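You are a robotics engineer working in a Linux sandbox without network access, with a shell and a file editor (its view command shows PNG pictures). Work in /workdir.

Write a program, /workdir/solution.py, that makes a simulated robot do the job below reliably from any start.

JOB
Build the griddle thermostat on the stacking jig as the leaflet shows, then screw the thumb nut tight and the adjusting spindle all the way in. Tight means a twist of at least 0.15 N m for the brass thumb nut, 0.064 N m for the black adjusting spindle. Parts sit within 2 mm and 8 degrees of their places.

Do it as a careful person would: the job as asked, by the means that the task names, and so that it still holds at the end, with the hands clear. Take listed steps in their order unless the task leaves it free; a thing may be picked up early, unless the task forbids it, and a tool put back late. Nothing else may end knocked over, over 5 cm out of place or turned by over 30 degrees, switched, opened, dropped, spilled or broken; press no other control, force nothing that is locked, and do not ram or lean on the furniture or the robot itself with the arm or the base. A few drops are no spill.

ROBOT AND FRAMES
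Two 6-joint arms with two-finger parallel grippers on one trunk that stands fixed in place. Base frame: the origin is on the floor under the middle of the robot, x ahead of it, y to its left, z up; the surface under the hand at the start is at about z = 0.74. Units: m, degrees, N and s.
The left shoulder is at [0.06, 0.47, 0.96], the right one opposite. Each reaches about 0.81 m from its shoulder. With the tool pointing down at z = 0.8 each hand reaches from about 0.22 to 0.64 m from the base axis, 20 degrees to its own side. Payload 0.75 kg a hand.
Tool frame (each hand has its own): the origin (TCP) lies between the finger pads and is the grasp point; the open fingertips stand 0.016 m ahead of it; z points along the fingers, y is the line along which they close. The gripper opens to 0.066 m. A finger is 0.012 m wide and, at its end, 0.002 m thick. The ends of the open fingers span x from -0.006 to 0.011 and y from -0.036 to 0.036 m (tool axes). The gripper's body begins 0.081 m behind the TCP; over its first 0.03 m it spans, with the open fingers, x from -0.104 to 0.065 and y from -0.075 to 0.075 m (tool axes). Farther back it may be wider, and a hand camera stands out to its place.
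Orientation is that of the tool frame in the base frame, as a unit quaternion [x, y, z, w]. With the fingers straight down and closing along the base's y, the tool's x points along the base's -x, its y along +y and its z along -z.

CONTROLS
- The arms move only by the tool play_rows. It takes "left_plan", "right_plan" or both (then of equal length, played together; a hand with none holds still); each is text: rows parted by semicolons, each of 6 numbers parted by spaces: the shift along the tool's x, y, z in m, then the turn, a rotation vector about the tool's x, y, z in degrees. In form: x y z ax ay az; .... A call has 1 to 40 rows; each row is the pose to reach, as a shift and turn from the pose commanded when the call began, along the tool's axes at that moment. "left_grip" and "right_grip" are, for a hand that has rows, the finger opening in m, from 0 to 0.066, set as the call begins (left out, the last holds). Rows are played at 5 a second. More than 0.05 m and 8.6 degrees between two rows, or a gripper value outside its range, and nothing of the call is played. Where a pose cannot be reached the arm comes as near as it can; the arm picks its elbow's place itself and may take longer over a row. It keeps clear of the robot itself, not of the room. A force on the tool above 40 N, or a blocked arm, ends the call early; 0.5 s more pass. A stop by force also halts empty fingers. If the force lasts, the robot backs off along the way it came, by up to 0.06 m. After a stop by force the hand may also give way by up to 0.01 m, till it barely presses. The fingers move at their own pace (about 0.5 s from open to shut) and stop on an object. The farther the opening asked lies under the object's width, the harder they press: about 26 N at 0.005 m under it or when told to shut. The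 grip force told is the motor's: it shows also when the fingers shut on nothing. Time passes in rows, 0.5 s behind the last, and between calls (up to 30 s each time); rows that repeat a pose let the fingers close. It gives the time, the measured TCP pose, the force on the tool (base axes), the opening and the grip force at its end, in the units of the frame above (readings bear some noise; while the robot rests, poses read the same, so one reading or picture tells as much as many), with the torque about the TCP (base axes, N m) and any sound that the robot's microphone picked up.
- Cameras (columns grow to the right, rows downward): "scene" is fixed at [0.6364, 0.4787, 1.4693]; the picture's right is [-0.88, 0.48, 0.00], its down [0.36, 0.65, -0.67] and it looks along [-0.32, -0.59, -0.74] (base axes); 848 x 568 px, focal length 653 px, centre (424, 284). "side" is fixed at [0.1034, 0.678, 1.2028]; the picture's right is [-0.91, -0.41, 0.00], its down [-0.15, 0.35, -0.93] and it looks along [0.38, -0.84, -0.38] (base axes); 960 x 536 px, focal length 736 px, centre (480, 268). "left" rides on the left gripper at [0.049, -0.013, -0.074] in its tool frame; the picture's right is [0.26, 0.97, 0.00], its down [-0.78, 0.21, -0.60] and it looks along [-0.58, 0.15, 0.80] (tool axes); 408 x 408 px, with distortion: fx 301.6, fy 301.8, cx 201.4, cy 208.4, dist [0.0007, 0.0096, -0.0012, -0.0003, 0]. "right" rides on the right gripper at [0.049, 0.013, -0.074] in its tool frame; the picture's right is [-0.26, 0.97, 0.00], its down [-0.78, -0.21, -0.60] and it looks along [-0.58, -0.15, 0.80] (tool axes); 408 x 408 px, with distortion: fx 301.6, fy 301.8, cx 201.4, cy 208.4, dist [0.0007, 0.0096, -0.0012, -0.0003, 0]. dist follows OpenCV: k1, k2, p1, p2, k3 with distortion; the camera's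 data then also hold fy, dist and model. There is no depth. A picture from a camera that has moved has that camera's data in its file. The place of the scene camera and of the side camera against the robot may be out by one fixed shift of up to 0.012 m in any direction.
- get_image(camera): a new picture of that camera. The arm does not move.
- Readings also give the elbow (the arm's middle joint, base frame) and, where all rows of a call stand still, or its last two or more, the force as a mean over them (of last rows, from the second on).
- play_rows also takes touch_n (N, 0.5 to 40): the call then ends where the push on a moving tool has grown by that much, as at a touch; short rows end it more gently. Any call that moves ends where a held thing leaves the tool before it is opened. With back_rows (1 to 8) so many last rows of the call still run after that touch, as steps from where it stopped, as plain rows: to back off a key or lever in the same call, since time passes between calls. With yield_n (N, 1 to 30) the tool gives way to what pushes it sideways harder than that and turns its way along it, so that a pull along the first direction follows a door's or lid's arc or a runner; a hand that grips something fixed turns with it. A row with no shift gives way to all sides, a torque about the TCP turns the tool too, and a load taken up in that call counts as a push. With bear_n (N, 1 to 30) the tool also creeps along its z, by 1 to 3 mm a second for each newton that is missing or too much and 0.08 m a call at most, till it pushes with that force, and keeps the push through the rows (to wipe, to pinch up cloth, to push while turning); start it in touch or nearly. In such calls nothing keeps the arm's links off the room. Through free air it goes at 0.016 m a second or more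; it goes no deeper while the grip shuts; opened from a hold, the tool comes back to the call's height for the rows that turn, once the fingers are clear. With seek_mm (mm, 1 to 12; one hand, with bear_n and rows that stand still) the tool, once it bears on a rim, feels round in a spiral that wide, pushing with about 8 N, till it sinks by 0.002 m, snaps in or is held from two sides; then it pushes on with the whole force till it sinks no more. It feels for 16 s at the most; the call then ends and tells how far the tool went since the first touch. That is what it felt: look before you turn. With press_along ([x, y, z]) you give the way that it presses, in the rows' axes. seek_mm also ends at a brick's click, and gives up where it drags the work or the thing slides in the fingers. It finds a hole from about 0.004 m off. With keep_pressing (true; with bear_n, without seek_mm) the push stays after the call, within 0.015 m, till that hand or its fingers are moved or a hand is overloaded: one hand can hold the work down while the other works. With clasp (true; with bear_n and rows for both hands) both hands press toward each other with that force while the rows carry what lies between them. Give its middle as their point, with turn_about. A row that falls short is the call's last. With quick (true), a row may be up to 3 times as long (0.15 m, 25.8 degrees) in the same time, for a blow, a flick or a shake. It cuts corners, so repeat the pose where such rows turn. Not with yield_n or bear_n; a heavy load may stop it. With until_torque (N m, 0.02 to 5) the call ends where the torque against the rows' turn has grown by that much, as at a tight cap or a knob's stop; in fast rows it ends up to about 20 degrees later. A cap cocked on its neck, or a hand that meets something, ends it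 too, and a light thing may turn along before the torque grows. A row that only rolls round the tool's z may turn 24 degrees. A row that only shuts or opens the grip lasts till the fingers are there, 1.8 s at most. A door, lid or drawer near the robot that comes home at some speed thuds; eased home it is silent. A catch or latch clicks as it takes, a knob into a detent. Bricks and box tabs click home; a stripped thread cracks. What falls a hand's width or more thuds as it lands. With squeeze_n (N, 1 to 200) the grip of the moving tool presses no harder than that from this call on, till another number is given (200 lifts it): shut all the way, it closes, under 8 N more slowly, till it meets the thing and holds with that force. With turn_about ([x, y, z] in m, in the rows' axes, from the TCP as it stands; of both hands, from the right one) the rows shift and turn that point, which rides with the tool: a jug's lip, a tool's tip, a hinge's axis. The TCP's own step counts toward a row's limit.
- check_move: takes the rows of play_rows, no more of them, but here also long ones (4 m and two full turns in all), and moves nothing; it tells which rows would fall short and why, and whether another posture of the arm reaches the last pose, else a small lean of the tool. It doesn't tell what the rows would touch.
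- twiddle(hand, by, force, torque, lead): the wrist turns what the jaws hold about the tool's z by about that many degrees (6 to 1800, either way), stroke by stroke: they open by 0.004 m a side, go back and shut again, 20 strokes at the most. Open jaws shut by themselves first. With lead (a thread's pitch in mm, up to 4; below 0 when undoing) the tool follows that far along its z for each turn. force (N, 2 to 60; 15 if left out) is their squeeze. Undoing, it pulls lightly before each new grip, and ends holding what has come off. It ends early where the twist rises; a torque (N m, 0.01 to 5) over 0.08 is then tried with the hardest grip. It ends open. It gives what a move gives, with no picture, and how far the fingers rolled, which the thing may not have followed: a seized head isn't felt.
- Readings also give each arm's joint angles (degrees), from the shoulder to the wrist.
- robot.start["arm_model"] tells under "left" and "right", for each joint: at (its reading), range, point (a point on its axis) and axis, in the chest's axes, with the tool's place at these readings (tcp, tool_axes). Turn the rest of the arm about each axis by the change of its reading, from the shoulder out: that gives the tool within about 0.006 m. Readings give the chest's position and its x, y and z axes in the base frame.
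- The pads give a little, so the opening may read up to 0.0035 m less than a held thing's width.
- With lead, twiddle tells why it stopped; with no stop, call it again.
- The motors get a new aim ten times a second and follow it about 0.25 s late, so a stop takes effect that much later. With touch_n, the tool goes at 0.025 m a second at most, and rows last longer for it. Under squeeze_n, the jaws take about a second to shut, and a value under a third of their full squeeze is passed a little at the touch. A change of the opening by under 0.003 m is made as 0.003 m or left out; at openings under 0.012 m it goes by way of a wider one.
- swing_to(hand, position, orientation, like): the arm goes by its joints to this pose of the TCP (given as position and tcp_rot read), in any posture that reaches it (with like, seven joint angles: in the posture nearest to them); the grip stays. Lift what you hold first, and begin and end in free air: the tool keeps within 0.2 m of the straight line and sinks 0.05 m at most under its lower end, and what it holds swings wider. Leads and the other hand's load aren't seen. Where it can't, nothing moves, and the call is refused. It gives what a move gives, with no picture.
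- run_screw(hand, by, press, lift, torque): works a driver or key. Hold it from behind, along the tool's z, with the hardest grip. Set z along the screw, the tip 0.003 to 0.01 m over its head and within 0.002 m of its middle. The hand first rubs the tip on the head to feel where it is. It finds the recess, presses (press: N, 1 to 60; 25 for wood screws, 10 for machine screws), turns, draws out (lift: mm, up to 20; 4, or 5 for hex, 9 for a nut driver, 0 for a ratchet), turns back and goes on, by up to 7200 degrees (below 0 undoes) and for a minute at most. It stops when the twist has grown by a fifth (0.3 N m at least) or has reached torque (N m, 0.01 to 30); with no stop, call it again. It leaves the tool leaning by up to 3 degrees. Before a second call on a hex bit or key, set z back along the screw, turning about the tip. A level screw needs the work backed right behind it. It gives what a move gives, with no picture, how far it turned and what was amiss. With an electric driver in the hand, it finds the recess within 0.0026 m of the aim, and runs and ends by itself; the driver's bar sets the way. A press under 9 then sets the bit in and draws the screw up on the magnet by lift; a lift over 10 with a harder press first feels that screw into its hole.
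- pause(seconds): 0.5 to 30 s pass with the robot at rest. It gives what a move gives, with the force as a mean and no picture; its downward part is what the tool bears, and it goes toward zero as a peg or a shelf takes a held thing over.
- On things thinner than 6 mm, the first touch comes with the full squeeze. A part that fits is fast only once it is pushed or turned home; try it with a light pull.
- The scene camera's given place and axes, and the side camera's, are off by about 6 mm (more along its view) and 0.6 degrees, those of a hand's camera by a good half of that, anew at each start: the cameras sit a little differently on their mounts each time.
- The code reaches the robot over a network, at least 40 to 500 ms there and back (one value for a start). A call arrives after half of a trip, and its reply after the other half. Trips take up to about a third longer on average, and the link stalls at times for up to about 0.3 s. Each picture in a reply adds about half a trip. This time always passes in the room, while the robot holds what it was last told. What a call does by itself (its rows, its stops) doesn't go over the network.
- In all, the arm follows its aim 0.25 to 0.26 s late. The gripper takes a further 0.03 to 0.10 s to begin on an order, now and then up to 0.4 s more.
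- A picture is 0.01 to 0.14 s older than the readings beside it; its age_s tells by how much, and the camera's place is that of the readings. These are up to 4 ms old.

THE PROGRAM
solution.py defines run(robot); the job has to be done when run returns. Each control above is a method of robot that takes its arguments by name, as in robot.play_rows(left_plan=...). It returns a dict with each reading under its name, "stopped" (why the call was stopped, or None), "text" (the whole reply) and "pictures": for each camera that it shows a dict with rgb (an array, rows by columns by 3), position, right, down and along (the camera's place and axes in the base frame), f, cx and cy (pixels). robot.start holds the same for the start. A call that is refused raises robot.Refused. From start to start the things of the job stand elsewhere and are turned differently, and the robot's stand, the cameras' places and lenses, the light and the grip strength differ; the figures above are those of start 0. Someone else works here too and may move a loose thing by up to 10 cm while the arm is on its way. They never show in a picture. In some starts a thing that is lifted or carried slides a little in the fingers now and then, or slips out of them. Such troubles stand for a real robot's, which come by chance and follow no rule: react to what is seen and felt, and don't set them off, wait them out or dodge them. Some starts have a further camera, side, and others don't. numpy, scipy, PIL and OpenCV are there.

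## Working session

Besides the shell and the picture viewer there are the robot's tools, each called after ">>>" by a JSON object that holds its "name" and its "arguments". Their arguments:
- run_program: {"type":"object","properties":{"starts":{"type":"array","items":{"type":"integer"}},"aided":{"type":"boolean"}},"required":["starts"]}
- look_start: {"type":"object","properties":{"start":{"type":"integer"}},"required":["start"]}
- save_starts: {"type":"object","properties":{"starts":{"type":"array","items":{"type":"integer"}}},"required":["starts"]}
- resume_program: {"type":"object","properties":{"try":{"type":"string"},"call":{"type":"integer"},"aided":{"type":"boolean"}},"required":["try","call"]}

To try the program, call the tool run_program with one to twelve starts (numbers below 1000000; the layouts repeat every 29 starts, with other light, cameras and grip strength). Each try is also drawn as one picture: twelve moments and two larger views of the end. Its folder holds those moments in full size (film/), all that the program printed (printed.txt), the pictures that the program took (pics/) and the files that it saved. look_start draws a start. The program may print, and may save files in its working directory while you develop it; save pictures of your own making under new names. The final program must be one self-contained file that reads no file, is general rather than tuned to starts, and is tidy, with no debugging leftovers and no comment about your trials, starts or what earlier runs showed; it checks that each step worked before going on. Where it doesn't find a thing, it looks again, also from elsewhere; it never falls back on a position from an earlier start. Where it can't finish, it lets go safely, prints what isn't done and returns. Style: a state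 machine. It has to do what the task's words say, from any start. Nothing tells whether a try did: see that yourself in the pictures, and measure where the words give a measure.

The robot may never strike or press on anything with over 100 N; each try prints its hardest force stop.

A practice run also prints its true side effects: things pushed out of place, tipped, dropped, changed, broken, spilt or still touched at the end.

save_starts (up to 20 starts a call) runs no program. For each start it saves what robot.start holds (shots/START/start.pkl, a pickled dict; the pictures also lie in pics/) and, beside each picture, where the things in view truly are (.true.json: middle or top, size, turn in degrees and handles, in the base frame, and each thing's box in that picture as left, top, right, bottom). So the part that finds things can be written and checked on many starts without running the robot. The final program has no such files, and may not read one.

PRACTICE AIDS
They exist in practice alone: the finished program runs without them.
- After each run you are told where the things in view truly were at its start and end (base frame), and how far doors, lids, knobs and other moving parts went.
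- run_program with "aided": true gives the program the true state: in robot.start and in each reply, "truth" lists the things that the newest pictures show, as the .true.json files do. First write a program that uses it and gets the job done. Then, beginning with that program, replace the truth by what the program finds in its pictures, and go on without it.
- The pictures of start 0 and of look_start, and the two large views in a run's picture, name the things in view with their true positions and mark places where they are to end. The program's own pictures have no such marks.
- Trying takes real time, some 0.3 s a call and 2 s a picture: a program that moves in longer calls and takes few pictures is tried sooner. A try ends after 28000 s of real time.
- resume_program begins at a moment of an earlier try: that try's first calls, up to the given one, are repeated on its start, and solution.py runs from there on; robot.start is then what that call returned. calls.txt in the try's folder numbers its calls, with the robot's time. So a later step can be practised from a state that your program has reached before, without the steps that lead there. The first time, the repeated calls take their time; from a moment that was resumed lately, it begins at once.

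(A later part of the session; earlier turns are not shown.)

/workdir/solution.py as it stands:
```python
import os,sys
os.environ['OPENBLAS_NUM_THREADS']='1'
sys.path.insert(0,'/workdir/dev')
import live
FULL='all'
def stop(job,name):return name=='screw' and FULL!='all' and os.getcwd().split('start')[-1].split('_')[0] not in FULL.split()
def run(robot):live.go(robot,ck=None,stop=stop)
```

```bash
cd /workdir; tail -32 runs/027_start75/log.txt | cut -c1-200; echo; grep -n "" runs/027_start60/log.txt | grep -v "    look" | sed -n '32,110p' | cut -c1-200
```

```text
    look 177 r cam [-0.4 -0.0 -0.1 -0.1 -0.0 -0.0] part [0.1 0.0 0.1 0.3 -0.7 -0.0] *ring 0.65
     presence 0.79
CHECK ring [0.4 0.0 0.1 -0.7 0.1 -0.0] next_step
== choose n387 t902 cpu70 copper 
== locate n387 t902 cpu70 copper copper
    look 178 r cam [-0.7 0.3 -0.4 0.1 -0.1 -0.0] part [0.0 0.0 0.0 0.0 0.0 0.0] 
    look 179 r cam [-0.3 -0.2 -0.1 0.0 -0.0 0.0] part [0.0 0.0 0.0 0.0 0.0 0.0] ring 0.26
     finds [533.1 47.2 746.2] y122 t4 c0.79 e0.83 w1.17 | [533.2 47.2 745.9] y122 t3 c0.79 e0.81 w1.16 | [533.0 47.2 746.4] y122 t4 c0.79 e0.83 w1.15
   find 1 in 2 : copper [533.1 47.2 746.2] y122 t4 0.8s
    look 180 r cam [-0.6 0.2 -0.4 0.1 -0.1 -0.0] part [0.0 0.0 0.0 0.0 0.0 0.0] 
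    look 181 r cam [-0.3 -0.2 -0.1 0.0 -0.0 0.0] part [0.0 0.0 0.0 0.0 0.0 0.0] ring 0.27
== plan n393 t918 cpu71 copper copper
   carry table left score -2.2 tip [21.0 0.0 -1.3] z [-0.34  0.   -0.94] w16 to [521.8 80.0 741.5] y180
== pick n393 t918 cpu72 copper copper
    glide n398 l err [0.6 -0.2 1.1 -0.2 -0.1 0.1] F [3.7 -3.4 0.5] op 25.7 ease 15
    look 182 l cam [-0.0 0.1 -0.3 -0.0 -0.0 0.0] part [0.2 0.0 0.0 0.0 0.0 0.0] ring 0.24 *coppe 0.84
    glide n400 l err [0.9 -1.1 -0.4 -0.1 -0.1 0.1] F [3.3 -2.2 -1.1] op 25.7 ease 16
    look 183 l cam [0.1 0.1 -0.1 -0.0 0.0 0.0] part [0.0 -0.0 0.1 0.0 0.1 -0.0] ring 0.09 *coppe 0.81
    glide n402 l err [0.5 -0.2 0.5 0.1 -0.1 -0.1] F [3.4 -1.8 -0.7] op 25.7 ease 16
    glide n403 l err [-0.1 -0.0 0.2 -0.0 0.0 0.1] F [-2.1 2.1 0.5] op 25.7 ease 16
    glide n405 l err [1.7 -1.1 -0.3 -0.3 -0.3 0.2] F [7.3 -5.9 -0.9] op 14.8 ease 16
    look 184 l cam [-0.3 0.3 -0.5 -0.1 -0.1 0.0] part [1.6 -0.1 -0.1 -1.3 1.0 -0.5] ring 0.18 ring 0.26 *coppe 0.85
== route n406 t953 cpu73 copper copper
== give_up n406 t953 cpu76 copper copper
Not done: copper, ring, bridge, nut, spindle
    glide n407 l err [0.6 -0.8 1.0 -0.3 -0.4 0.1] F [7.3 -5.7 -0.5] op 14.8 ease 15
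    look 185 l cam [0.1 -0.1 0.3 0.1 0.0 -0.0] part [0.0 -0.0 -0.0 -0.4 -0.1 0.1] ring 0.30 *coppe 0.85
    glide n411 l err [-0.3 2.1 -1.9 0.1 0.2 0.0] F [2.1 -1.2 -0.9] op 14.8 ease 14
    glide n412 l err [0.6 1.0 0.6 -0.0 0.1 0.1] F [2.9 -2.5 -0.4] op 14.8 ease 14
    glide n413 l err [0.7 1.0 1.6 0.0 0.1 0.1] F [-4.5 4.5 0.4] op 14.8 ease 14
    glide n415 l err [0.4 -0.4 1.7 -0.0 0.1 0.1] F [-0.3 -0.6 -0.5] op 21.8 ease 13
== finish n415 t978 cpu76 copper copper

44:    glide n125 r err [0.8 0.7 6.4 0.4 -0.5 -0.1] F [3.3 2.4 0.9] op 12.5 ease 19
45:== check n125 t322 cpu45 bracket bracket
47:     presence 0.59
49:     presence 0.59
50:CHECK bracket [0.0 0.0 0.0 -0.3 0.2 -0.0] next_step
51:== choose n129 t330 cpu45 bimetal 
52:== locate n129 t330 cpu45 bimetal bimetal
55:     finds [480.9 174.6 761.8] y-90 t0 c0.80 e0.80 w1.15 | [480.9 174.6 761.8] y-90 t0 c0.80 e0.79 w1.14 | [480.9 174.6 761.8] y-90 t1 c0.80 e0.80 w1.12
56:   find 1 in 2 : bimetal [480.9 174.6 761.8] y-90 t0 0.7s
59:== plan n137 t352 cpu46 bimetal bimetal
60:   carry goal left score -18.3 tip [44.0 0.0 5.2] z [ 0.56  0.32 -0.77] w7 to [542.8 -11.5 772.5] y-90
61:== pick n137 t352 cpu54 bimetal bimetal
62:    glide n140 l err [-0.4 -0.6 0.2 -0.0 0.0 -0.1] F [1.0 -1.0 0.1] op 16.3 ease 13
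64:    glide n142 l err [-1.0 0.2 -0.4 0.2 0.1 -0.2] F [-1.6 0.2 -1.0] op 16.3 ease 12
66:    glide n144 l err [-0.6 -0.8 0.3 -0.1 0.0 -0.2] F [2.3 -1.7 -0.4] op 16.3 ease 12
67:    glide n145 l err [-0.5 0.4 -0.3 0.3 0.2 -0.2] F [-2.0 -0.7 0.2] op 16.3 ease 12
68:    glide n147 l err [1.5 -1.0 1.5 -0.3 -0.1 0.3] F [4.1 -1.7 -2.0] op 5.7 ease 13
70:== route n148 t383 cpu55 bimetal bimetal
71:   carry goal left score -9.6 tip [43.3 -0.1 5.1] z [ 0.53  0.31 -0.79] w7 to [542.8 -11.5 772.5] y-90
72:== thread n148 t383 cpu55 bimetal bimetal
73:    glide n149 l err [-0.4 1.1 -1.1 0.4 0.1 -0.1] F [-1.5 0.8 -0.5] op 5.7 ease 14
74:    glide n152 l err [0.0 -1.0 0.0 -0.1 -0.1 0.1] F [7.1 -7.9 -1.1] op 5.7 ease 14
76:    glide n154 l err [-3.0 -0.6 1.1 0.0 0.2 -0.3] F [-6.7 5.5 -0.8] op 5.7 ease 14
78:    glide n156 l err [-0.9 0.2 1.0 0.1 -0.1 -0.2] F [-7.3 6.4 -1.6] op 5.7 ease 14
80:    dip True trims 5 [-1.1 0.6 -3.9] F [-7.9 7.8 3.8]
81:== lower n163 t411 cpu56 bimetal bimetal
84:    glide n165 l err [0.9 -1.3 4.0 0.1 -0.2 0.0] F [9.6 -10.5 -2.0] op 5.7 ease 20
85:    glide n166 l err [0.1 -0.7 2.3 -0.2 -0.5 -0.1] F [3.7 -4.9 3.6] op 5.7 ease 20
86:    glide n167 l err [0.8 -1.8 5.6 -0.5 -0.5 0.0] F [-7.8 7.2 4.6] op 5.7 ease 20
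89:    glide n169 l err [-1.2 -0.0 1.8 -0.0 -0.0 -0.3] F [7.2 -6.2 -4.7] op 5.7 ease 8
90:    glide n170 l err [-0.6 0.8 1.5 -0.3 -0.2 -0.1] F [-4.8 2.7 3.6] op 5.7 ease 11
91:    glide n171 l err [-0.1 0.6 0.4 -0.1 -0.4 -0.2] F [-4.5 4.2 2.9] op 5.7 ease 9
92:    glide n172 l err [-0.0 0.2 -1.0 0.3 0.1 -0.1] F [-6.2 6.3 3.5] op 5.7 ease 8
93:    glide n173 l err [-0.5 -0.4 -0.4 0.3 -0.1 0.1] F [-5.3 3.2 3.3] op 5.7 ease 10
94:    glide n174 l err [-0.0 0.5 -0.7 0.3 0.2 0.0] F [6.0 -4.3 -4.5] op 5.7 ease 9
95:    glide n175 l err [0.8 -0.2 2.9 -0.2 0.2 0.2] F [-5.8 5.6 6.7] op 5.7 ease 7
96:    glide n176 l err [1.2 -1.5 2.8 -0.3 -0.2 0.1] F [-4.5 2.2 4.3] op 5.7 ease 10
97:    glide n177 l err [0.1 -0.2 3.1 -0.1 -0.2 0.1] F [7.2 -5.1 -5.6] op 5.7 ease 9
100:    glide n180 l err [-1.1 0.8 -1.8 0.3 0.2 -0.1] F [-3.0 2.3 0.4] op 12.5 ease 11
101:== check n180 t438 cpu57 bimetal bimetal
103:     presence 0.12
105:     presence 0.23
107:     presence 0.23
108:CHECK bimetal [0.1 -0.0 -1.4 2.8 2.3 1.8] locate
109:== locate n187 t451 cpu57 bimetal bimetal
112:     finds [538.5 -26.8 765.2] y-68 t18 c0.55 e0.59 w0.85 | [538.6 -26.8 765.2] y-68 t18 c0.55 e0.59 w0.84 | [538.5 -26.8 765.3] y-68 t19 c0.55 e0.59 w0.84
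113:   find 1 in 2 : bimetal [538.5 -26.8 765.2] y-68 t18 0.9s
116:== plan n195 t476 cpu59 bimetal bimetal
117:== locate n195 t476 cpu69 bimetal bimetal
120:     finds [539.8 -26.9 763.8] y-68 t18 c0.53 e0.58 w0.87 | [539.6 -26.9 764.3] y-68 t18 c0.52 e0.59 w0.84 | [539.7 -26.8 764.4] y-68 t19 c0.52 e0.59 w0.84
121:   find 1 in 2 : bimetal [539.8 -26.9 763.8] y-68 t18 0.8s
124:== plan n201 t498 cpu70 bimetal bimetal
125:== locate n201 t498 cpu79 bimetal bimetal
128:     finds [539.5 -27.0 763.7] y-68 t18 c0.58 e0.60 w0.89 | [539.5 -27.0 763.7] y-68 t19 c0.58 e0.59 w0.86 | [539.6 -26.9 763.7] y-68 t19 c0.58 e0.59 w0.86
129:   find 1 in 2 : bimetal [539.5 -27.0 763.7] y-68 t18 0.9s
132:== plan n207 t520 cpu81 bimetal bimetal
133:== locate n207 t520 cpu90 bimetal bimetal
136:     finds [539.4 -26.9 763.8] y-68 t18 c0.51 e0.61 w0.89 | [539.4 -26.9 764.0] y-68 t18 c0.51 e0.61 w0.86 | [539.3 -26.9 764.1] y-68 t19 c0.51 e0.61 w0.86
137:   find 1 in 2 : bimetal [539.4 -26.9 763.8] y-68 t18 0.8s
140:== plan n213 t542 cpu92 bimetal bimetal
141:== locate n213 t542 cpu102 bimetal bimetal
144:     finds [539.6 -27.0 763.7] y-68 t18 c0.52 e0.60 w0.88 | [539.5 -26.9 764.0] y-68 t19 c0.52 e0.60 w0.85 | [539.5 -26.9 764.1] y-68 t19 c0.52 e0.60 w0.85
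145:   find 1 in 2 : bimetal [539.6 -27.0 763.7] y-68 t18 0.9s
148:== plan n219 t564 cpu103 bimetal bimetal
149:== locate n219 t564 cpu113 bimetal bimetal
152:     finds [539.3 -27.2 763.7] y-68 t18 c0.52 e0.58 w0.86 | [539.1 -27.1 764.1] y-68 t18 c0.52 e0.58 w0.83 | [539.1 -27.1 764.1] y-68 t18 c0.52 e0.58 w0.83
153:   find 1 in 2 : bimetal [539.3 -27.2 763.7] y-68 t18 0.9s
156:== plan n225 t586 cpu114 bimetal bimetal
157:== locate n225 t586 cpu124 bimetal bimetal
160:     finds [539.6 -26.8 763.7] y-68 t18 c0.52 e0.61 w0.89 | [539.3 -26.8 764.4] y-68 t18 c0.52 e0.60 w0.86 | [539.5 -26.8 764.2] y-68 t19 c0.52 e0.60 w0.85
161:   find 1 in 2 : bimetal [539.6 -26.8 763.7] y-68 t18 0.9s
164:== plan n231 t608 cpu125 bimetal bimetal
165:== locate n231 t608 cpu135 bimetal bimetal
168:     finds [539.6 -26.8 763.7] y-68 t18 c0.53 e0.61 w0.90 | [539.5 -26.8 763.7] y-68 t18 c0.53 e0.61 w0.87 | [539.5 -26.8 763.7] y-68 t18 c0.53 e0.61 w0.87
169:   find 1 in 2 : bimetal [539.6 -26.8 763.7] y-68 t18 0.9s
172:== plan n237 t630 cpu136 bimetal bimetal
173:== locate n237 t630 cpu146 bimetal bimetal
176:     finds [539.7 -26.9 763.6] y-68 t18 c0.52 e0.59 w0.88 | [539.6 -26.9 763.9] y-68 t18 c0.53 e0.59 w0.84 | [539.6 -26.9 763.9] y-68 t19 c0.53 e0.59 w0.84
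177:   find 1 in 2 : bimetal [539.7 -26.9 763.6] y-68 t18 0.8s
```

```bash
cd /workdir && for s in 59 62 67 69 70 74 76 84; do echo "== $s"; grep "STROKE\|^== screw\|^stroke\|^judge" runs/027_start$s/log.txt | awk '/STROKE/{printf "%s/%s%s ",$4,$6,($8=="1"?"g":"")} !/STROKE/{print "\n  " substr($0,1,110)}'; echo; done | cut -c1-600
```

```text
== 59

  == screw n540 t1035 cpu85 nut nut
0.34/38.38 0.68/38.05 1.02/37.75 1.37/37.42 1.71/37.07 2.05/36.74 2.39/36.44 2.73/36.07 3.08/35.77 3.42/35.38 3.76/35.00 4.10/34.66 4.44/34.35 4.78/34.00 5.13/33.66 5.47/33.41 5.81/32.96 5.92/32.91 6.04/32.98 6.15/32.94 6.26/32.79g 6.38/32.80g 6.49/32.82g 6.61/32.79g 6.72/32.75g 
  == screw n670 t1454 cpu97 spindle spindle
0.39/29.90 0.78/29.66g 0.90/29.47 1.29/29.18 1.68/28.85g 1.80/28.73 2.19/28.26 2.58/28.02g 2.69/27.89 3.08/27.43 3.48/26.98 3.87/26.62 4.26/26.28g 4.37/26.25 4.77/25.81 5.16/25.52g 5.27/25.35 5.66/25.03 5.78/24.88 5.89/24.73 6.01/24.83 6.12/24.86g 6.23/24.90g 6.35/24.81g 6.46/24.76g 
== 62

  == screw n526 t1071 cpu77 nut nut
0.36/38.45 0.72/38.02 1.08/37.69 1.43/37.37 1.79/37.01 2.15/36.70 2.51/36.37 2.87/35.99 3.23/35.68 3.58/35.27 3.94/35.00 4.30/34.67 4.66/34.10 5.02/33.70 5.38/33.32 5.73/32.94 5.85/32.79 5.96/32.80 6.08/32.74 6.19/32.72g 6.30/32.74g 6.42/32.64g 6.53/32.66g 
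  == screw n645 t1474 cpu87 spindle spindle
0.39/30.32 0.78/30.08g 0.90/30.10g 1.01/30.15g 1.13/30.15g 1.24/30.11g 
  == screw n680 t1583 cpu90 spindle spindle
0.40/29.21 0.80/28.95g 0.92/28.92g 1.03/28.84 1.43/28.62g 1.55/28.49 1.95/28.20 2.35/27.89g 2.47/27.81 2.87/27.42 3.27/27.07 3.67/26.74g 3.78/26.62 4.18/26.31 4.58/25.85 4.98/25.55g 5.10/25.62g 5.22/25.56g 5.33/25.59g 5.45/25.63g 
== 67

  == screw n540 t1064 cpu83 nut nut
0.34/38.49 0.68/38.22 1.02/37.83 1.37/37.48 1.71/37.22 2.05/36.76 2.39/36.50 2.73/36.02 3.08/35.86 3.42/35.57 3.76/35.14 4.10/34.74 4.44/34.45 4.78/34.12 5.13/33.83 5.47/33.49 5.81/33.22 6.12/32.99g 6.23/32.89g 6.35/32.83 6.46/32.84 6.57/32.80g 6.69/32.79g 6.80/32.85g 6.91/32.84g 7.03/32.81g 
  == screw n695 t1534 cpu96 spindle spindle
0.39/30.21 0.78/29.86 1.18/29.50 1.57/29.22g 1.68/29.08 2.07/28.72 2.46/28.35 2.86/28.00 3.25/27.68g 3.36/27.60 3.75/27.16 4.15/26.88g 4.26/26.81 4.65/26.48 5.04/26.17g 5.16/26.06 5.55/25.71 5.94/25.36 6.04/25.30g 6.15/25.31 6.15/25.26g 6.27/25.42g 6.38/25.40g 
== 69

  == screw n546 t1027 cpu86 nut nut
0.35/38.37 0.70/38.01 1.05/37.63 1.40/37.34 1.75/36.97 2.10/36.65 2.45/36.35 2.80/35.87 3.15/35.48 3.50/35.21 3.85/34.77 4.20/34.47 4.55/34.15 4.90/33.82 5.25/33.41 5.60/33.05 5.72/33.02 5.83/33.03 5.95/32.71 6.07/32.75g 6.18/32.65 6.30/32.61 6.42/32.57 6.53/32.62 6.65/32.63g 6.77/32.57g 6.88/32.58g 7.00/32.52g 
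  == screw n716 t1530 cpu102 spindle spindle
0.39/30.02 0.78/29.72g 0.90/29.69g 1.01/29.60 1.40/29.17 1.80/28.88g 1.91/28.80 2.30/28.45 2.69/28.10g 2.81/28.03 3.20/27.71 3.59/27.47g 3.70/27.40g 3.82/27.30 4.21/27.00 4.60/26.56 4.99/26.23g 5.11/26.09 5.50/25.68 5.89/25.26 5.99/25.19g 6.10/25.26 6.12/25.12g 6.23/25.27 6.25/25.22g 6.36/25.28g 6.48/25.31g 6.59/25.34g 
== 70

  == screw n557 t1257 cpu84 nut nut
0.35/37.99 0.70/37.71 1.05/37.35 1.40/36.97 1.75/36.68 2.10/36.30 2.45/35.99 2.80/35.68 3.15/35.31 3.50/35.04 3.85/34.57 4.20/34.25 4.55/33.89 4.90/33.53 5.25/33.08 5.37/33.10 5.48/32.95 5.60/32.89 5.72/32.87g 5.83/32.64 5.95/32.49 6.07/32.50 6.18/32.47 6.30/32.33 6.42/32.31 6.53/32.33g 6.65/32.48g 6.77/32.45g 6.88/32.42g 
  == screw n726 t1811 cpu101 spindle spindle
0.39/30.02 0.78/29.72g 0.90/29.72g 1.01/29.71g 1.13/29.68g 1.24/29.67g 
  == screw n759 t1917 cpu103 spindle spindle
0.39/28.99 0.78/28.73g 0.90/28.65g 1.01/28.66g 1.13/28.68g 1.24/28.68g 
  == screw n791 t2021 cpu106 spindle spindle
0.40/27.57 0.80/27.33g 0.92/27.31g 1.03/27.25g 1.15/27.10 1.55/26.76 1.95/26.44g 2.07/26.36 2.47/26.05 2.87/25.65 3.27/25.21 3.60/24.83g 3.72/24.98g 3.83/25.02g 3.95/25.03g 4.07/25.05g 
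== 74

  == screw n553 t1013 cpu81 nut nut
0.34/38.48 0.68/38.20 1.02/37.84 1.37/37.48 1.71/37.07 2.05/36.67 2.39/36.37 2.73/36.01 3.08/35.57 3.42/35.32 3.76/35.02 4.10/34.70 4.44/34.33 4.78/34.04 5.13/33.72 5.47/33.38 5.81/32.93 5.92/33.05g 6.04/33.04g 6.15/32.98 6.26/32.86g 6.38/32.84g 6.49/32.79g 6.61/32.80g 6.72/32.80g 
  == screw n681 t1399 cpu91 spindle spindle
0.39/29.99 0.78/29.71g 0.90/29.61 1.29/29.25 1.68/28.89 2.07/28.52 2.46/28.21g 2.58/28.10 2.97/27.70 3.36/27.40g 3.48/27.30 3.87/26.93 4.26/26.58 4.65/26.24g 4.77/26.11 5.16/25.77 5.55/25.40 5.94/25.02 6.05/25.05 6.17/25.05 6.28/25.01 6.40/25.08g 
== 76

  == screw n520 t978 cpu80 nut nut
0.36/38.29 0.72/37.99 1.08/37.54 1.43/37.24 1.79/36.83 2.15/36.50 2.51/36.16 2.87/35.76 3.23/35.44 3.58/35.07 3.94/34.88 4.30/34.38 4.66/33.98 5.02/33.65 5.38/33.41 5.73/32.97 5.85/32.89 5.96/32.87 6.08/32.73 6.19/32.73g 6.30/32.71g 6.42/32.68g 6.53/32.70g 
  == screw n645 t1365 cpu90 spindle spindle
0.39/30.15 0.78/29.85g 0.90/29.80g 1.01/29.72 1.40/29.49 1.80/29.20g 1.91/29.11 2.30/28.75 2.69/28.37 3.08/27.93 3.48/27.55 3.87/27.11 4.26/26.77g 4.37/26.59 4.77/26.27 5.16/26.01g 5.27/25.88 5.66/25.48 5.99/25.26g 6.10/25.30g 6.22/25.31g 6.33/25.36g 6.45/25.40g 
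== 84

  == screw n540 t1034 cpu88 nut nut
0.39/37.99 0.78/37.51 1.18/37.31g 1.29/37.30g 1.40/37.39g 1.52/37.15 1.91/36.75 2.30/36.15 2.69/35.74 3.08/35.37 3.48/35.02g 3.59/34.89 3.98/34.65 4.37/34.22 4.77/33.89g 4.88/33.83 5.27/33.45 5.66/33.05 5.78/33.03 5.89/33.05 6.01/33.11g 6.12/32.97g 6.23/32.88g 6.35/32.63 6.46/32.62 6.58/32.70 6.69/32.90g 
  == screw n683 t1485 cpu101 spindle spindle
0.40/29.89 0.80/29.71g 0.92/29.58g 1.03/29.63g 1.15/29.63g 
  == screw n711 t1573 cpu104 spindle spindle
0.40/28.96 0.80/28.51 1.20/28.28g 1.32/28.29g 1.43/28.18g 1.55/28.20g 
  == screw n742 t1679 cpu106 spindle spindle
0.40/27.40 0.80/27.15g 0.92/27.21g 1.03/27.11g 1.15/27.10g 
  == screw n770 t1766 cpu109 spindle spindle
0.40/26.24 0.80/25.98g 0.92/25.89g 1.03/25.89 1.43/25.58 1.83/25.29g 1.95/25.27g 2.07/25.16 2.20/25.19g 2.32/25.35g 
```

```bash
cd /workdir && ls && wc -l src/*.py && cat build.py
```

```text
build.py
dev
pics
runs
shots
solution.py
src
src_024
src_026
start0
v
   110 src/a_base.py
   172 src/b_shape.py
   138 src/c_view.py
    83 src/d_things.py
   217 src/e_belief.py
   220 src/f_arm.py
   316 src/g_plan.py
   299 src/h_search.py
   285 src/i_bench.py
   424 src/j_job.py
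  2264 total
import glob
parts=[open(f).read().strip('\n') for f in sorted(glob.glob('/workdir/src/*.py'))]
open('/workdir/solution.py','w').write('\n\n\n'.join(parts)+'\n')
```

```bash
cd /workdir && cat src/j_job.py
```

```text
# ---------------------------------------------------------------- the job

class Step:
    """One step of the leaflet. In mm on the jig: the part's seat, the mouth it must find, and the highest thing under it."""

    def __init__(self, kind, seat, mouth, top=44, along=0, lead=0):
        self.kind, self.seat, self.mouth, self.top = kind, seat * MM, mouth * MM, top * MM
        self.along, self.lead = along * MM, np.array([lead * MM, 0, 0])


class Thread:
    """How a part is screwed: its height when home and the fingertips' height on it (mm), squeeze (N) and twist (N m)."""

    def __init__(self, home, hold, squeeze, twist):
        self.home, self.hold, self.squeeze, self.twist, self.pitch = home * MM, hold, squeeze, twist, MM


STEPS = (Step('bracket', 0, 5.6, 25.5, lead=-22), Step('bimetal', 2.5, 44), Step('tube', 3.7, 44),
         Step('ring', 3.7, 29.7), Step('brass', 11.7, 29.7), Step('ring', 12.8, 29.7), Step('copper', 20.8, 29.7),
         Step('ring', 21.9, 29.7), Step('bridge', 30.1, 44), Step('nut', 38.6, 44),
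         Step('spindle', 31, 41.7, 41.7, along=44))
THREADS = {'nut': Thread(32.6, 6.5, 28, 0.2), 'spindle': Thread(24.6, 28.5, 12, 0.1)}
JIG_ROOM = Block((-44, 76), (-27, 27), (0, 80), None)


class Job:
    """The state machine. Each state is a method that gives the next state."""

    def __init__(self, robot):
        self.bench, self.refused = Bench(robot), robot.Refused
        self.belief, self.things, self.arms = self.bench.belief, self.bench.things, self.bench.arms
        self.steps, self.visits, self.shunned = list(STEPS), {}, []
        self.part = self.carry = self.arm = None

    def run(self):
        state = self.start
        while state:
            key = len(self.steps), state.__name__
            self.visits[key] = self.visits.get(key, 0) + 1
            if self.visits[key] > PATIENCE.get(state.__name__, 10):
                state = self.give_up
            try:
                state = self.enter(state)
            except (Stuck, self.refused) as trouble:
                print('%s: %s' % (state.__name__, trouble))
                state = {self.give_up: self.finish, self.finish: None}.get(state, self.recover)

    def enter(self, state):
        return state()

    # What the states go by.

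    def loose(self):
        return [t for t in self.things if not t.fixed]

    def step_of(self, part):
        return next(s for s in self.steps if s.kind == part.kind)

    def seat(self, step, height=None):
        """The pose of a step's part on the stack, on its seat or at another height."""
        jig = self.bench.known('jig')[0].T
        brackets = [t.T for t in self.bench.known('bracket') if t.fixed]
        base = brackets[0] if brackets else jig
        guides = apply(jig, [0.026, 0, 0]) - base[:3, 3]
        yaw = np.arctan2(guides[1], guides[0]) if step.kind in STRIPS[:3] else yaw_of(base)
        T = pose([*base[:2, 3], jig[2, 3]], rot_z(yaw)) @ pose([step.along, 0, step.seat if height is None else height])
        if step.kind == 'spindle':
            for bridge in (t for t in self.bench.known('bridge') if t.fixed):
                T[:2, 3] = apply(bridge.T, [step.along, 0, 0])[:2]
        return T

    def tool_for(self, height):
        """The tool's pose that brings the held part to this height over the jig, turned as planned."""
        spin = pose(self.spin[:3, 3] * [1, 1, 0] + UP * self.spin[2, 3] * (self.spin[2, 2] < 0), self.spin[:3, :3])
        return self.seat(self.steps[0], height) @ spin @ inv(self.part.own)

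    def height_of_part(self):
        """The height over the jig of the part's underside at its hole, whichever way up it is."""
        middle = self.part.shape.centre * UP if self.part.kind in TWO_ENDED else 0 * UP
        return apply(self.part.T, middle)[2] - middle[2] - self.bench.known('jig')[0].T[2, 3]

    def over_seat(self):
        """Whether the part is the next one of the stack and is at least on its way down to its seat."""
        step = self.steps[0]
        return (self.part.kind == step.kind and self.height_of_part() < step.top + 0.004
                and norm(self.part.T[:2, 3] - self.seat(step)[:2, 3]) < 0.005)

    def gripping(self):
        return self.arm.opening > self.width - min(5 * MM, self.width / 2) or self.width < 3 * MM

    def watch(self):
        if not self.gripping() or self.bench.watch(self.part) < 0.25:
            raise Stuck('the %s is not in the hand as it should be' % self.part.kind)

    def take_hold(self, arm, width):
        """Shuts the jaws on the part, which they draw to their middle."""
        self.arm, self.width, self.misses = arm, width, 0
        arm.jaws(0, squeeze_n=200)
        own = inv(arm.tool) @ self.part.T
        own[1, 3] -= apply(own @ self.grip.T, TIP)[1] - TIP[1]
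        self.belief.put(self.part, own, spread_of((1, 0.5, 1), (3, 4, 2)), holder=arm)

    def let_go(self, T, sigma, on=None):
        self.arm.jaws(self.width + RELEASE_PLAY)
        self.belief.put(self.part, T, sigma, on=on)
        self.bench.rise(self.arm)

    def leave_on_stack(self):
        brackets = [t for t in self.bench.known('bracket') if t.fixed]
        self.let_go(self.seat(self.steps[0]), spread_of(0.3, (0.5, 0.5, 0.01 if self.part.kind in ROUND else 2)),
                    (brackets or self.bench.known('jig'))[0])
        for bracket in brackets:
            self.belief.loosen(bracket, spread_of((0.3, 0.3, 0), (0, 0, 0.5)))

    def set_down(self, place):
        arm, part = self.arm, self.part
        self.bench.travel(arm, self.bench.over(arm, place @ inv(part.own)))
        self.watch()
        for height in (12, 4, -1):
            arm.glide(shifted(place, UP * height * MM) @ inv(part.own), 0.004)
        self.let_go(shifted(place, (part.T[:3, 3] - place[:3, 3]) * [1, 1, 0]), spread_of((1, 1, 0.3), (0.5, 0.5, 2)))

    def close_in(self, arm, goal, away):
        """Brings the open hand to a pose that goes with the part's, looking on the way. False if it does not show."""
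        for distance in (0.04, 0.014):
            arm.glide(shifted(goal(), away * distance))
            if self.bench.look(arm).get(self.part, 0) < 0.35:
                return False
        arm.glide(shifted(goal(), away * 0.004), 0.004)
        for _ in range(3):
            arm.glide(shifted(goal(), away * -0.0003), 0.002)
            miss = gap(arm.tool, goal())[:3]
            if norm(cross(miss, away)) < 1.2 * MM and -1.5 * MM < miss @ away < 0.7 * MM:
                break
        return True

    # The states.

    def start(self):
        for arm in self.arms:
            arm.anchor(arm.q)
        return self.survey_fixtures

    def survey_fixtures(self):
        """Finds the jig, the holders and the leaflet, and learns from them how far the arms' readings are off."""
        bench = self.bench
        for thing in list(self.things):
            self.belief.drop(thing)
        self.shots = bench.sweep()
        if not bench.find_jig(self.shots):
            return self.survey_fixtures
        bench.calibrate(self.shots, afresh=True)
        bench.find(['leaflet'], self.shots, -1)
        bench.seek(['tray', 'rack'], self.shots, 0.35, 2)
        bench.gauge_stretch()
        bench.calibrate(self.shots, afresh=True)
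        return self.survey_parts

    def survey_parts(self):
        bench = self.bench
        for part in self.loose():
            self.belief.drop(part)
        shots, self.shots = self.shots, []
        if not shots:
            shots = bench.sweep()
            bench.calibrate(shots)
        for holder in bench.known('tray') + bench.known('rack'):
            more = [shot for view in ((5, 0), (25, 45)) for shot in bench.shoot(holder.T[:3, 3], 0.21, *view)]
            bench.calibrate(more)
            shots += more
        bench.seek([s.kind for s in self.steps], shots, 0.5, 5)
        bench.calibrate(shots, afresh=len(self.steps) == len(STEPS))
        return self.choose

    def choose(self):
        """Picks the part to move next: one that lies on the jig, or else the next step's."""
        if not self.steps:
            return self.finish
        jig, loose = self.bench.known('jig')[0], self.loose()
        wanted = [t for t in loose if t.kind == self.steps[0].kind]
        on_jig = [t for t in loose if JIG_ROOM.depth(apply(inv(jig.T) @ t.T, t.shape.P)).min() < 0]
        if not wanted:
            return self.survey_parts

        def crowding(part):
            return norm(apply(part.T, part.shape.P[::8])[:, None] - cloud_of(
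                [t for t in self.things if t is not part], part.T[:3, 3], 1)[::3]).min()

        self.part = (on_jig or [max(wanted, key=crowding)])[0]
        return self.locate

    def locate(self):
        self.part = self.bench.find_again(self.part)
        return self.plan if self.part else self.survey_parts

    def plan(self):
        step = self.step_of(self.part)
        self.carry = plan_carry(self.arms, self.part, self.seat(step), self.things, step is self.steps[0], self.shunned)
        return self.pick if self.carry else self.locate

    def pick(self):
        arm, part, self.grip = self.carry.arm, self.part, self.carry.grip
        self.arm, self.source = arm, self.carry.start
        if part.kind in ROUND:
            self.belief.put(part, self.carry.start, spread_of((1, 1, 0.15), 0.2) if abs(part.T[2, 2]) > 0.999
                            else spread_of(1, 2))
        self.belief.loosen(part, spread_of((1.5, 1.5, 0), (0, 0, 2 * (abs(part.T[2, 2]) < 0.999 or part.kind not in ROUND))))
        self.bench.travel(arm, self.bench.over(arm, shifted(part.T @ self.grip.T, 0.04 * UP)), self.grip.width + PICK_PLAY)
        if not self.close_in(arm, lambda: part.T @ self.grip.T, UP):
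            return self.locate
        self.shunned.append(self.grip)
        self.take_hold(arm, self.grip.width)
        if self.gripping():
            arm.glide(shifted(arm.tool, 0.03 * UP), 0.006)
        self.watch()
        self.shunned.pop()
        return self.hand_over if self.carry.route == 'hand' else self.route

    def hand_over(self):
        """Passes the part to the other hand, which takes it from its upper side."""
        giver, taker, part, width = self.arm, self.bench.other(self.arm), self.part, self.width
        self.grip, air = plan_handover(taker, part, width, self.seat(self.step_of(part)), self.things)
        if self.grip is None:
            return self.route
        self.bench.travel(giver, air @ inv(part.own))
        self.watch()
        self.bench.swing(taker, part.T @ self.grip.T @ pose([0, 0, -0.07]), self.grip.width + PICK_PLAY)
        self.bench.look(taker)
        if not self.close_in(taker, lambda: part.T @ self.grip.T, -taker.tool[:3, 2]):
            taker.glide(taker.tool @ pose([0, 0, -0.06]))
            return self.hand_over
        self.take_hold(taker, self.grip.width)
        giver.jaws(width + PICK_PLAY)
        giver.glide(giver.tool @ pose([0, 0, -0.07]))
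        self.bench.park(giver)
        self.watch()
        return self.route

    def route(self):
        """Decides, from how the part lies in the hand, whether it can go on the stack or must be laid down."""
        step = self.step_of(self.part)
        direct = step is self.steps[0] and self.misses < 2
        self.carry = plan_placing(self.arms, self.part, self.width, self.seat(step), self.things, direct)
        if self.carry is None:
            return self.give_up
        self.spin = inv(self.seat(step)) @ self.carry.to
        return self.thread if self.carry.route == 'goal' else self.lay_down

    def lay_down(self):
        self.set_down(self.carry.to)
        return self.choose

    def thread(self):
        """Brings the part over the stack and feels it onto the stud, the tube, the pin or into the boss."""
        arm, part, step = self.arm, self.part, self.steps[0]
        self.bench.travel(arm, self.bench.over(arm, self.tool_for(step.top + 0.025)))
        for height in (0.025, 0.008):
            arm.glide(self.tool_for(step.top + height))
            self.watch()
        for attempt in range(9):
            arm.glide(self.tool_for(step.mouth + 0.003 + 0.002 * (part.kind == 'bracket')), 0.004)
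            self.watch()
            aside = 0.5 * MM * (attempt > 2) * rot_z(attempt * 2.4)[:, 0]
            if self.dip(apply(self.seat(step, step.mouth), step.lead) + aside):
                return self.lower
        return self.back_off

    def back_off(self):
        """Lifts the part off the stack after a try that failed."""
        self.misses += 1
        self.bench.rise(self.arm)
        return self.route

    def dip(self, mouth):
        """Lines the part up by the finest joints and lowers it by the shoulder alone. True if it went past the mouth."""
        arm, part = self.arm, self.part
        lead = self.steps[0].lead + (2 * part.shape.centre if self.spin[2, 2] < 0 else 0)
        for trims_left in range(5, -1, -1):
            point = apply(part.T, lead)
            J = arm.effect(point)[:3, :6]
            third = max((2, 3, 4), key=lambda k: abs(np.linalg.det(J[:, [0, 1, k]])) * (0.2 if k == 2 else 1))
            J = J[:, [0, 1, third]]
            turn = np.linalg.solve(J, mouth - point)
            miss, height = (np.abs(turn) * norm(J.T))[::2], point[2] - mouth[2]
            if not trims_left or miss.max() < 0.45 * MM and height > 0.3 * MM:
                break
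            q = arm.q.copy()
            q[[0, third]] += turn[::2] * (miss > 0.3 * MM)
            height += J[2, ::2] @ turn[::2]
            if height < 0.8 * MM:
                q[1] += (2.5 * MM - height) / J[2, 1]
            arm.follow([q])
        q = arm.q.copy()
        q[1] -= (height + 4.5 * MM) / J[2, 1]
        arm.follow(np.linspace(arm.q, q, 5)[1:], rest=False)
        return apply(part.T, lead)[2] < mouth[2] - 1.7 * MM

    def lower(self):
        """Takes the part down to its seat, rocks it where it hangs, and lets go of it there or well on its way."""
        arm, step = self.arm, self.steps[0]
        target = step.seat + self.spin[2, 3] - (2 * self.part.shape.centre[2] if self.spin[2, 2] < 0 else 0)
        self.watch()
        hangs = 0
        while hangs < 3 and self.height_of_part() > target + (1.2 + 1.5 * hangs) * MM:
            height = self.height_of_part()
            T = self.tool_for(max(height - 0.007, target - 0.0025))
            for yaw in (hangs, -hangs, 0) if hangs else (0,):
                arm.glide(turned_about(T, self.seat(step)[:3, 3], rot_z(1.5 * yaw * DEG)), 0.003, rest=False)
            if self.height_of_part() > max(height - 2 * MM, target + 1.2 * MM):
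                hangs += 1
                self.watch()
        self.watch()
        if self.height_of_part() > step.mouth - (7 if step.kind == 'spindle' else 2.5) * MM:
            return self.back_off
        self.leave_on_stack()
        return self.check

    def check(self):
        """Looks from two sides whether the part sits on the stack as it should. If not, it is sought."""
        arm, part, step = self.arm, self.part, self.steps[0]
        self.belief.loosen(part, spread_of((0.2, 0.2, 2.5), (3, 3, 0)))
        signs = [self.bench.presence(part, arm.view(), arm)]
        for turn in (30, -30):
            signs += [self.bench.presence(part, shot.view, arm)
                      for shot in self.bench.shoot(part.T[:3, 3], 0.15, 40, turn, arms=[arm])]
            off = gap(part.T, self.seat(step))
            if np.mean(signs[-2:]) > 0.4 and off[2] < 3.5 * MM and (part.kind in ROUND or abs(off[5]) < 7 * DEG):
                part.fixed = True
                return self.screw if part.kind in THREADS else self.next_step
        return self.give_up if part.fixed else self.locate

    def next_step(self):
        self.steps.pop(0)
        self.part = None
        return self.choose

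    def screw(self):
        """Brings the open hand round the nut or the spindle, at the start of its arc."""
        part, thread = self.part, THREADS[self.part.kind]
        self.strokes = Strokes(self.arms, part.kind, self.seat(self.steps[0], thread.home), thread.hold,
                               [t for t in self.things if t is not part])
        self.arm = arm = self.strokes.arm
        self.turns, self.heights, self.gently = 0.0, [], False
        self.bench.travel(arm, self.bench.over(arm, shifted(self.along_arc()[0], 0.04 * UP)), self.strokes.opening)
        return self.stroke if self.close_in(arm, lambda: self.along_arc()[0], UP) else self.check

    def along_arc(self, sink=0.0):
        return self.strokes.tools(self.seat(self.steps[0], self.height_of_part() - sink)[:3, 3])

    def stroke(self):
        """Turns the part by one arc and goes back with open jaws.

        A long stroke ends where the part resists. Near home the strokes are short and go on while the fingers slip,
        so that their squeeze sets the twist.
        """
        arm, part, thread = self.arm, self.part, THREADS[self.part.kind]
        short, self.gently = self.gently or self.height_of_part() < thread.home + 0.5 * MM, False
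        try:
            arm.follow(arm.path_through(self.along_arc(0.0015)[1:8 if short else None]), 0, wait=6, rest=False,
                       squeeze_n=thread.squeeze, **({} if short else {'until_torque': thread.twist}))
        except Stuck as stop:
            if 'torque' not in str(stop):
                raise
            self.gently = True
        tools = self.along_arc()
        here = np.abs(arm.joints_for(tools) - arm.q).sum(1).argmin()
        arm.follow(arm.path_through(tools[here::-1]), self.strokes.opening, wait=4, rest=False)
        turns = (self.strokes.arc[0] - self.strokes.arc[here]) / (2 * np.pi)
        self.turns += turns
        part.own = shifted(part.own, -UP * np.clip(self.height_of_part() - thread.home, 0, turns * thread.pitch))
        self.belief.loosen(part, spread_of((0.05, 0.05, 0.4), (0.2, 0.2, 0)))
        return self.judge

    def judge(self):
        """Looks how far down the part is. It is tight when it is home and no longer follows the fingers."""
        if self.bench.look(self.arm).get(self.part, 0) < 0.3:
            raise Stuck('the %s does not show' % self.part.kind)
        height = self.height_of_part()
        self.heights.append((self.turns, height))
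        idle = self.turns - max([0] + [turns for turns, was in self.heights if was > height + 0.35 * MM])
        self.gently |= idle > 0.75
        if idle < 1.15:
            return self.stroke
        self.bench.rise(self.arm)
        return self.next_step if height < THREADS[self.part.kind].home + 1.5 * MM else self.check

    def recover(self):
        """After a move that went wrong: goes on with the part if it is still held, or else looks for it."""
        part, arm = self.part, self.arm
        if part and part.holder:
            arm = self.arm = part.holder
            if self.gripping() and self.bench.watch(part) > 0.25:
                inside = self.over_seat() and self.height_of_part() < self.steps[0].mouth - 2.5 * MM
                return self.lower if inside else self.back_off
            if self.over_seat():
                self.leave_on_stack()
                return self.check
            self.let_go(part.T, spread_of(3, 10))
        elif part and part.fixed:
            arm.jaws(GRIPS[part.kind][0].width + PICK_PLAY)
        for arm in self.arms:
            self.bench.rise(arm)
        if part and part.fixed:
            return self.check
        return self.choose if self.bench.known('jig') else self.survey_fixtures

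    def give_up(self):
        """Says what is not done, and puts a part that is still in a hand back where it was taken."""
        print('Not done:', ', '.join(step.kind for step in self.steps))
        if self.part and self.part.holder:
            self.set_down(self.source)
        return self.finish

    def finish(self):
        for arm in self.arms:
            self.bench.park(arm)
        return None


PATIENCE = {'survey_fixtures': 3, 'survey_parts': 4, 'choose': 20, 'locate': 15, 'stroke': 150, 'judge': 150}


def run(robot):
    Job(robot).run()
```

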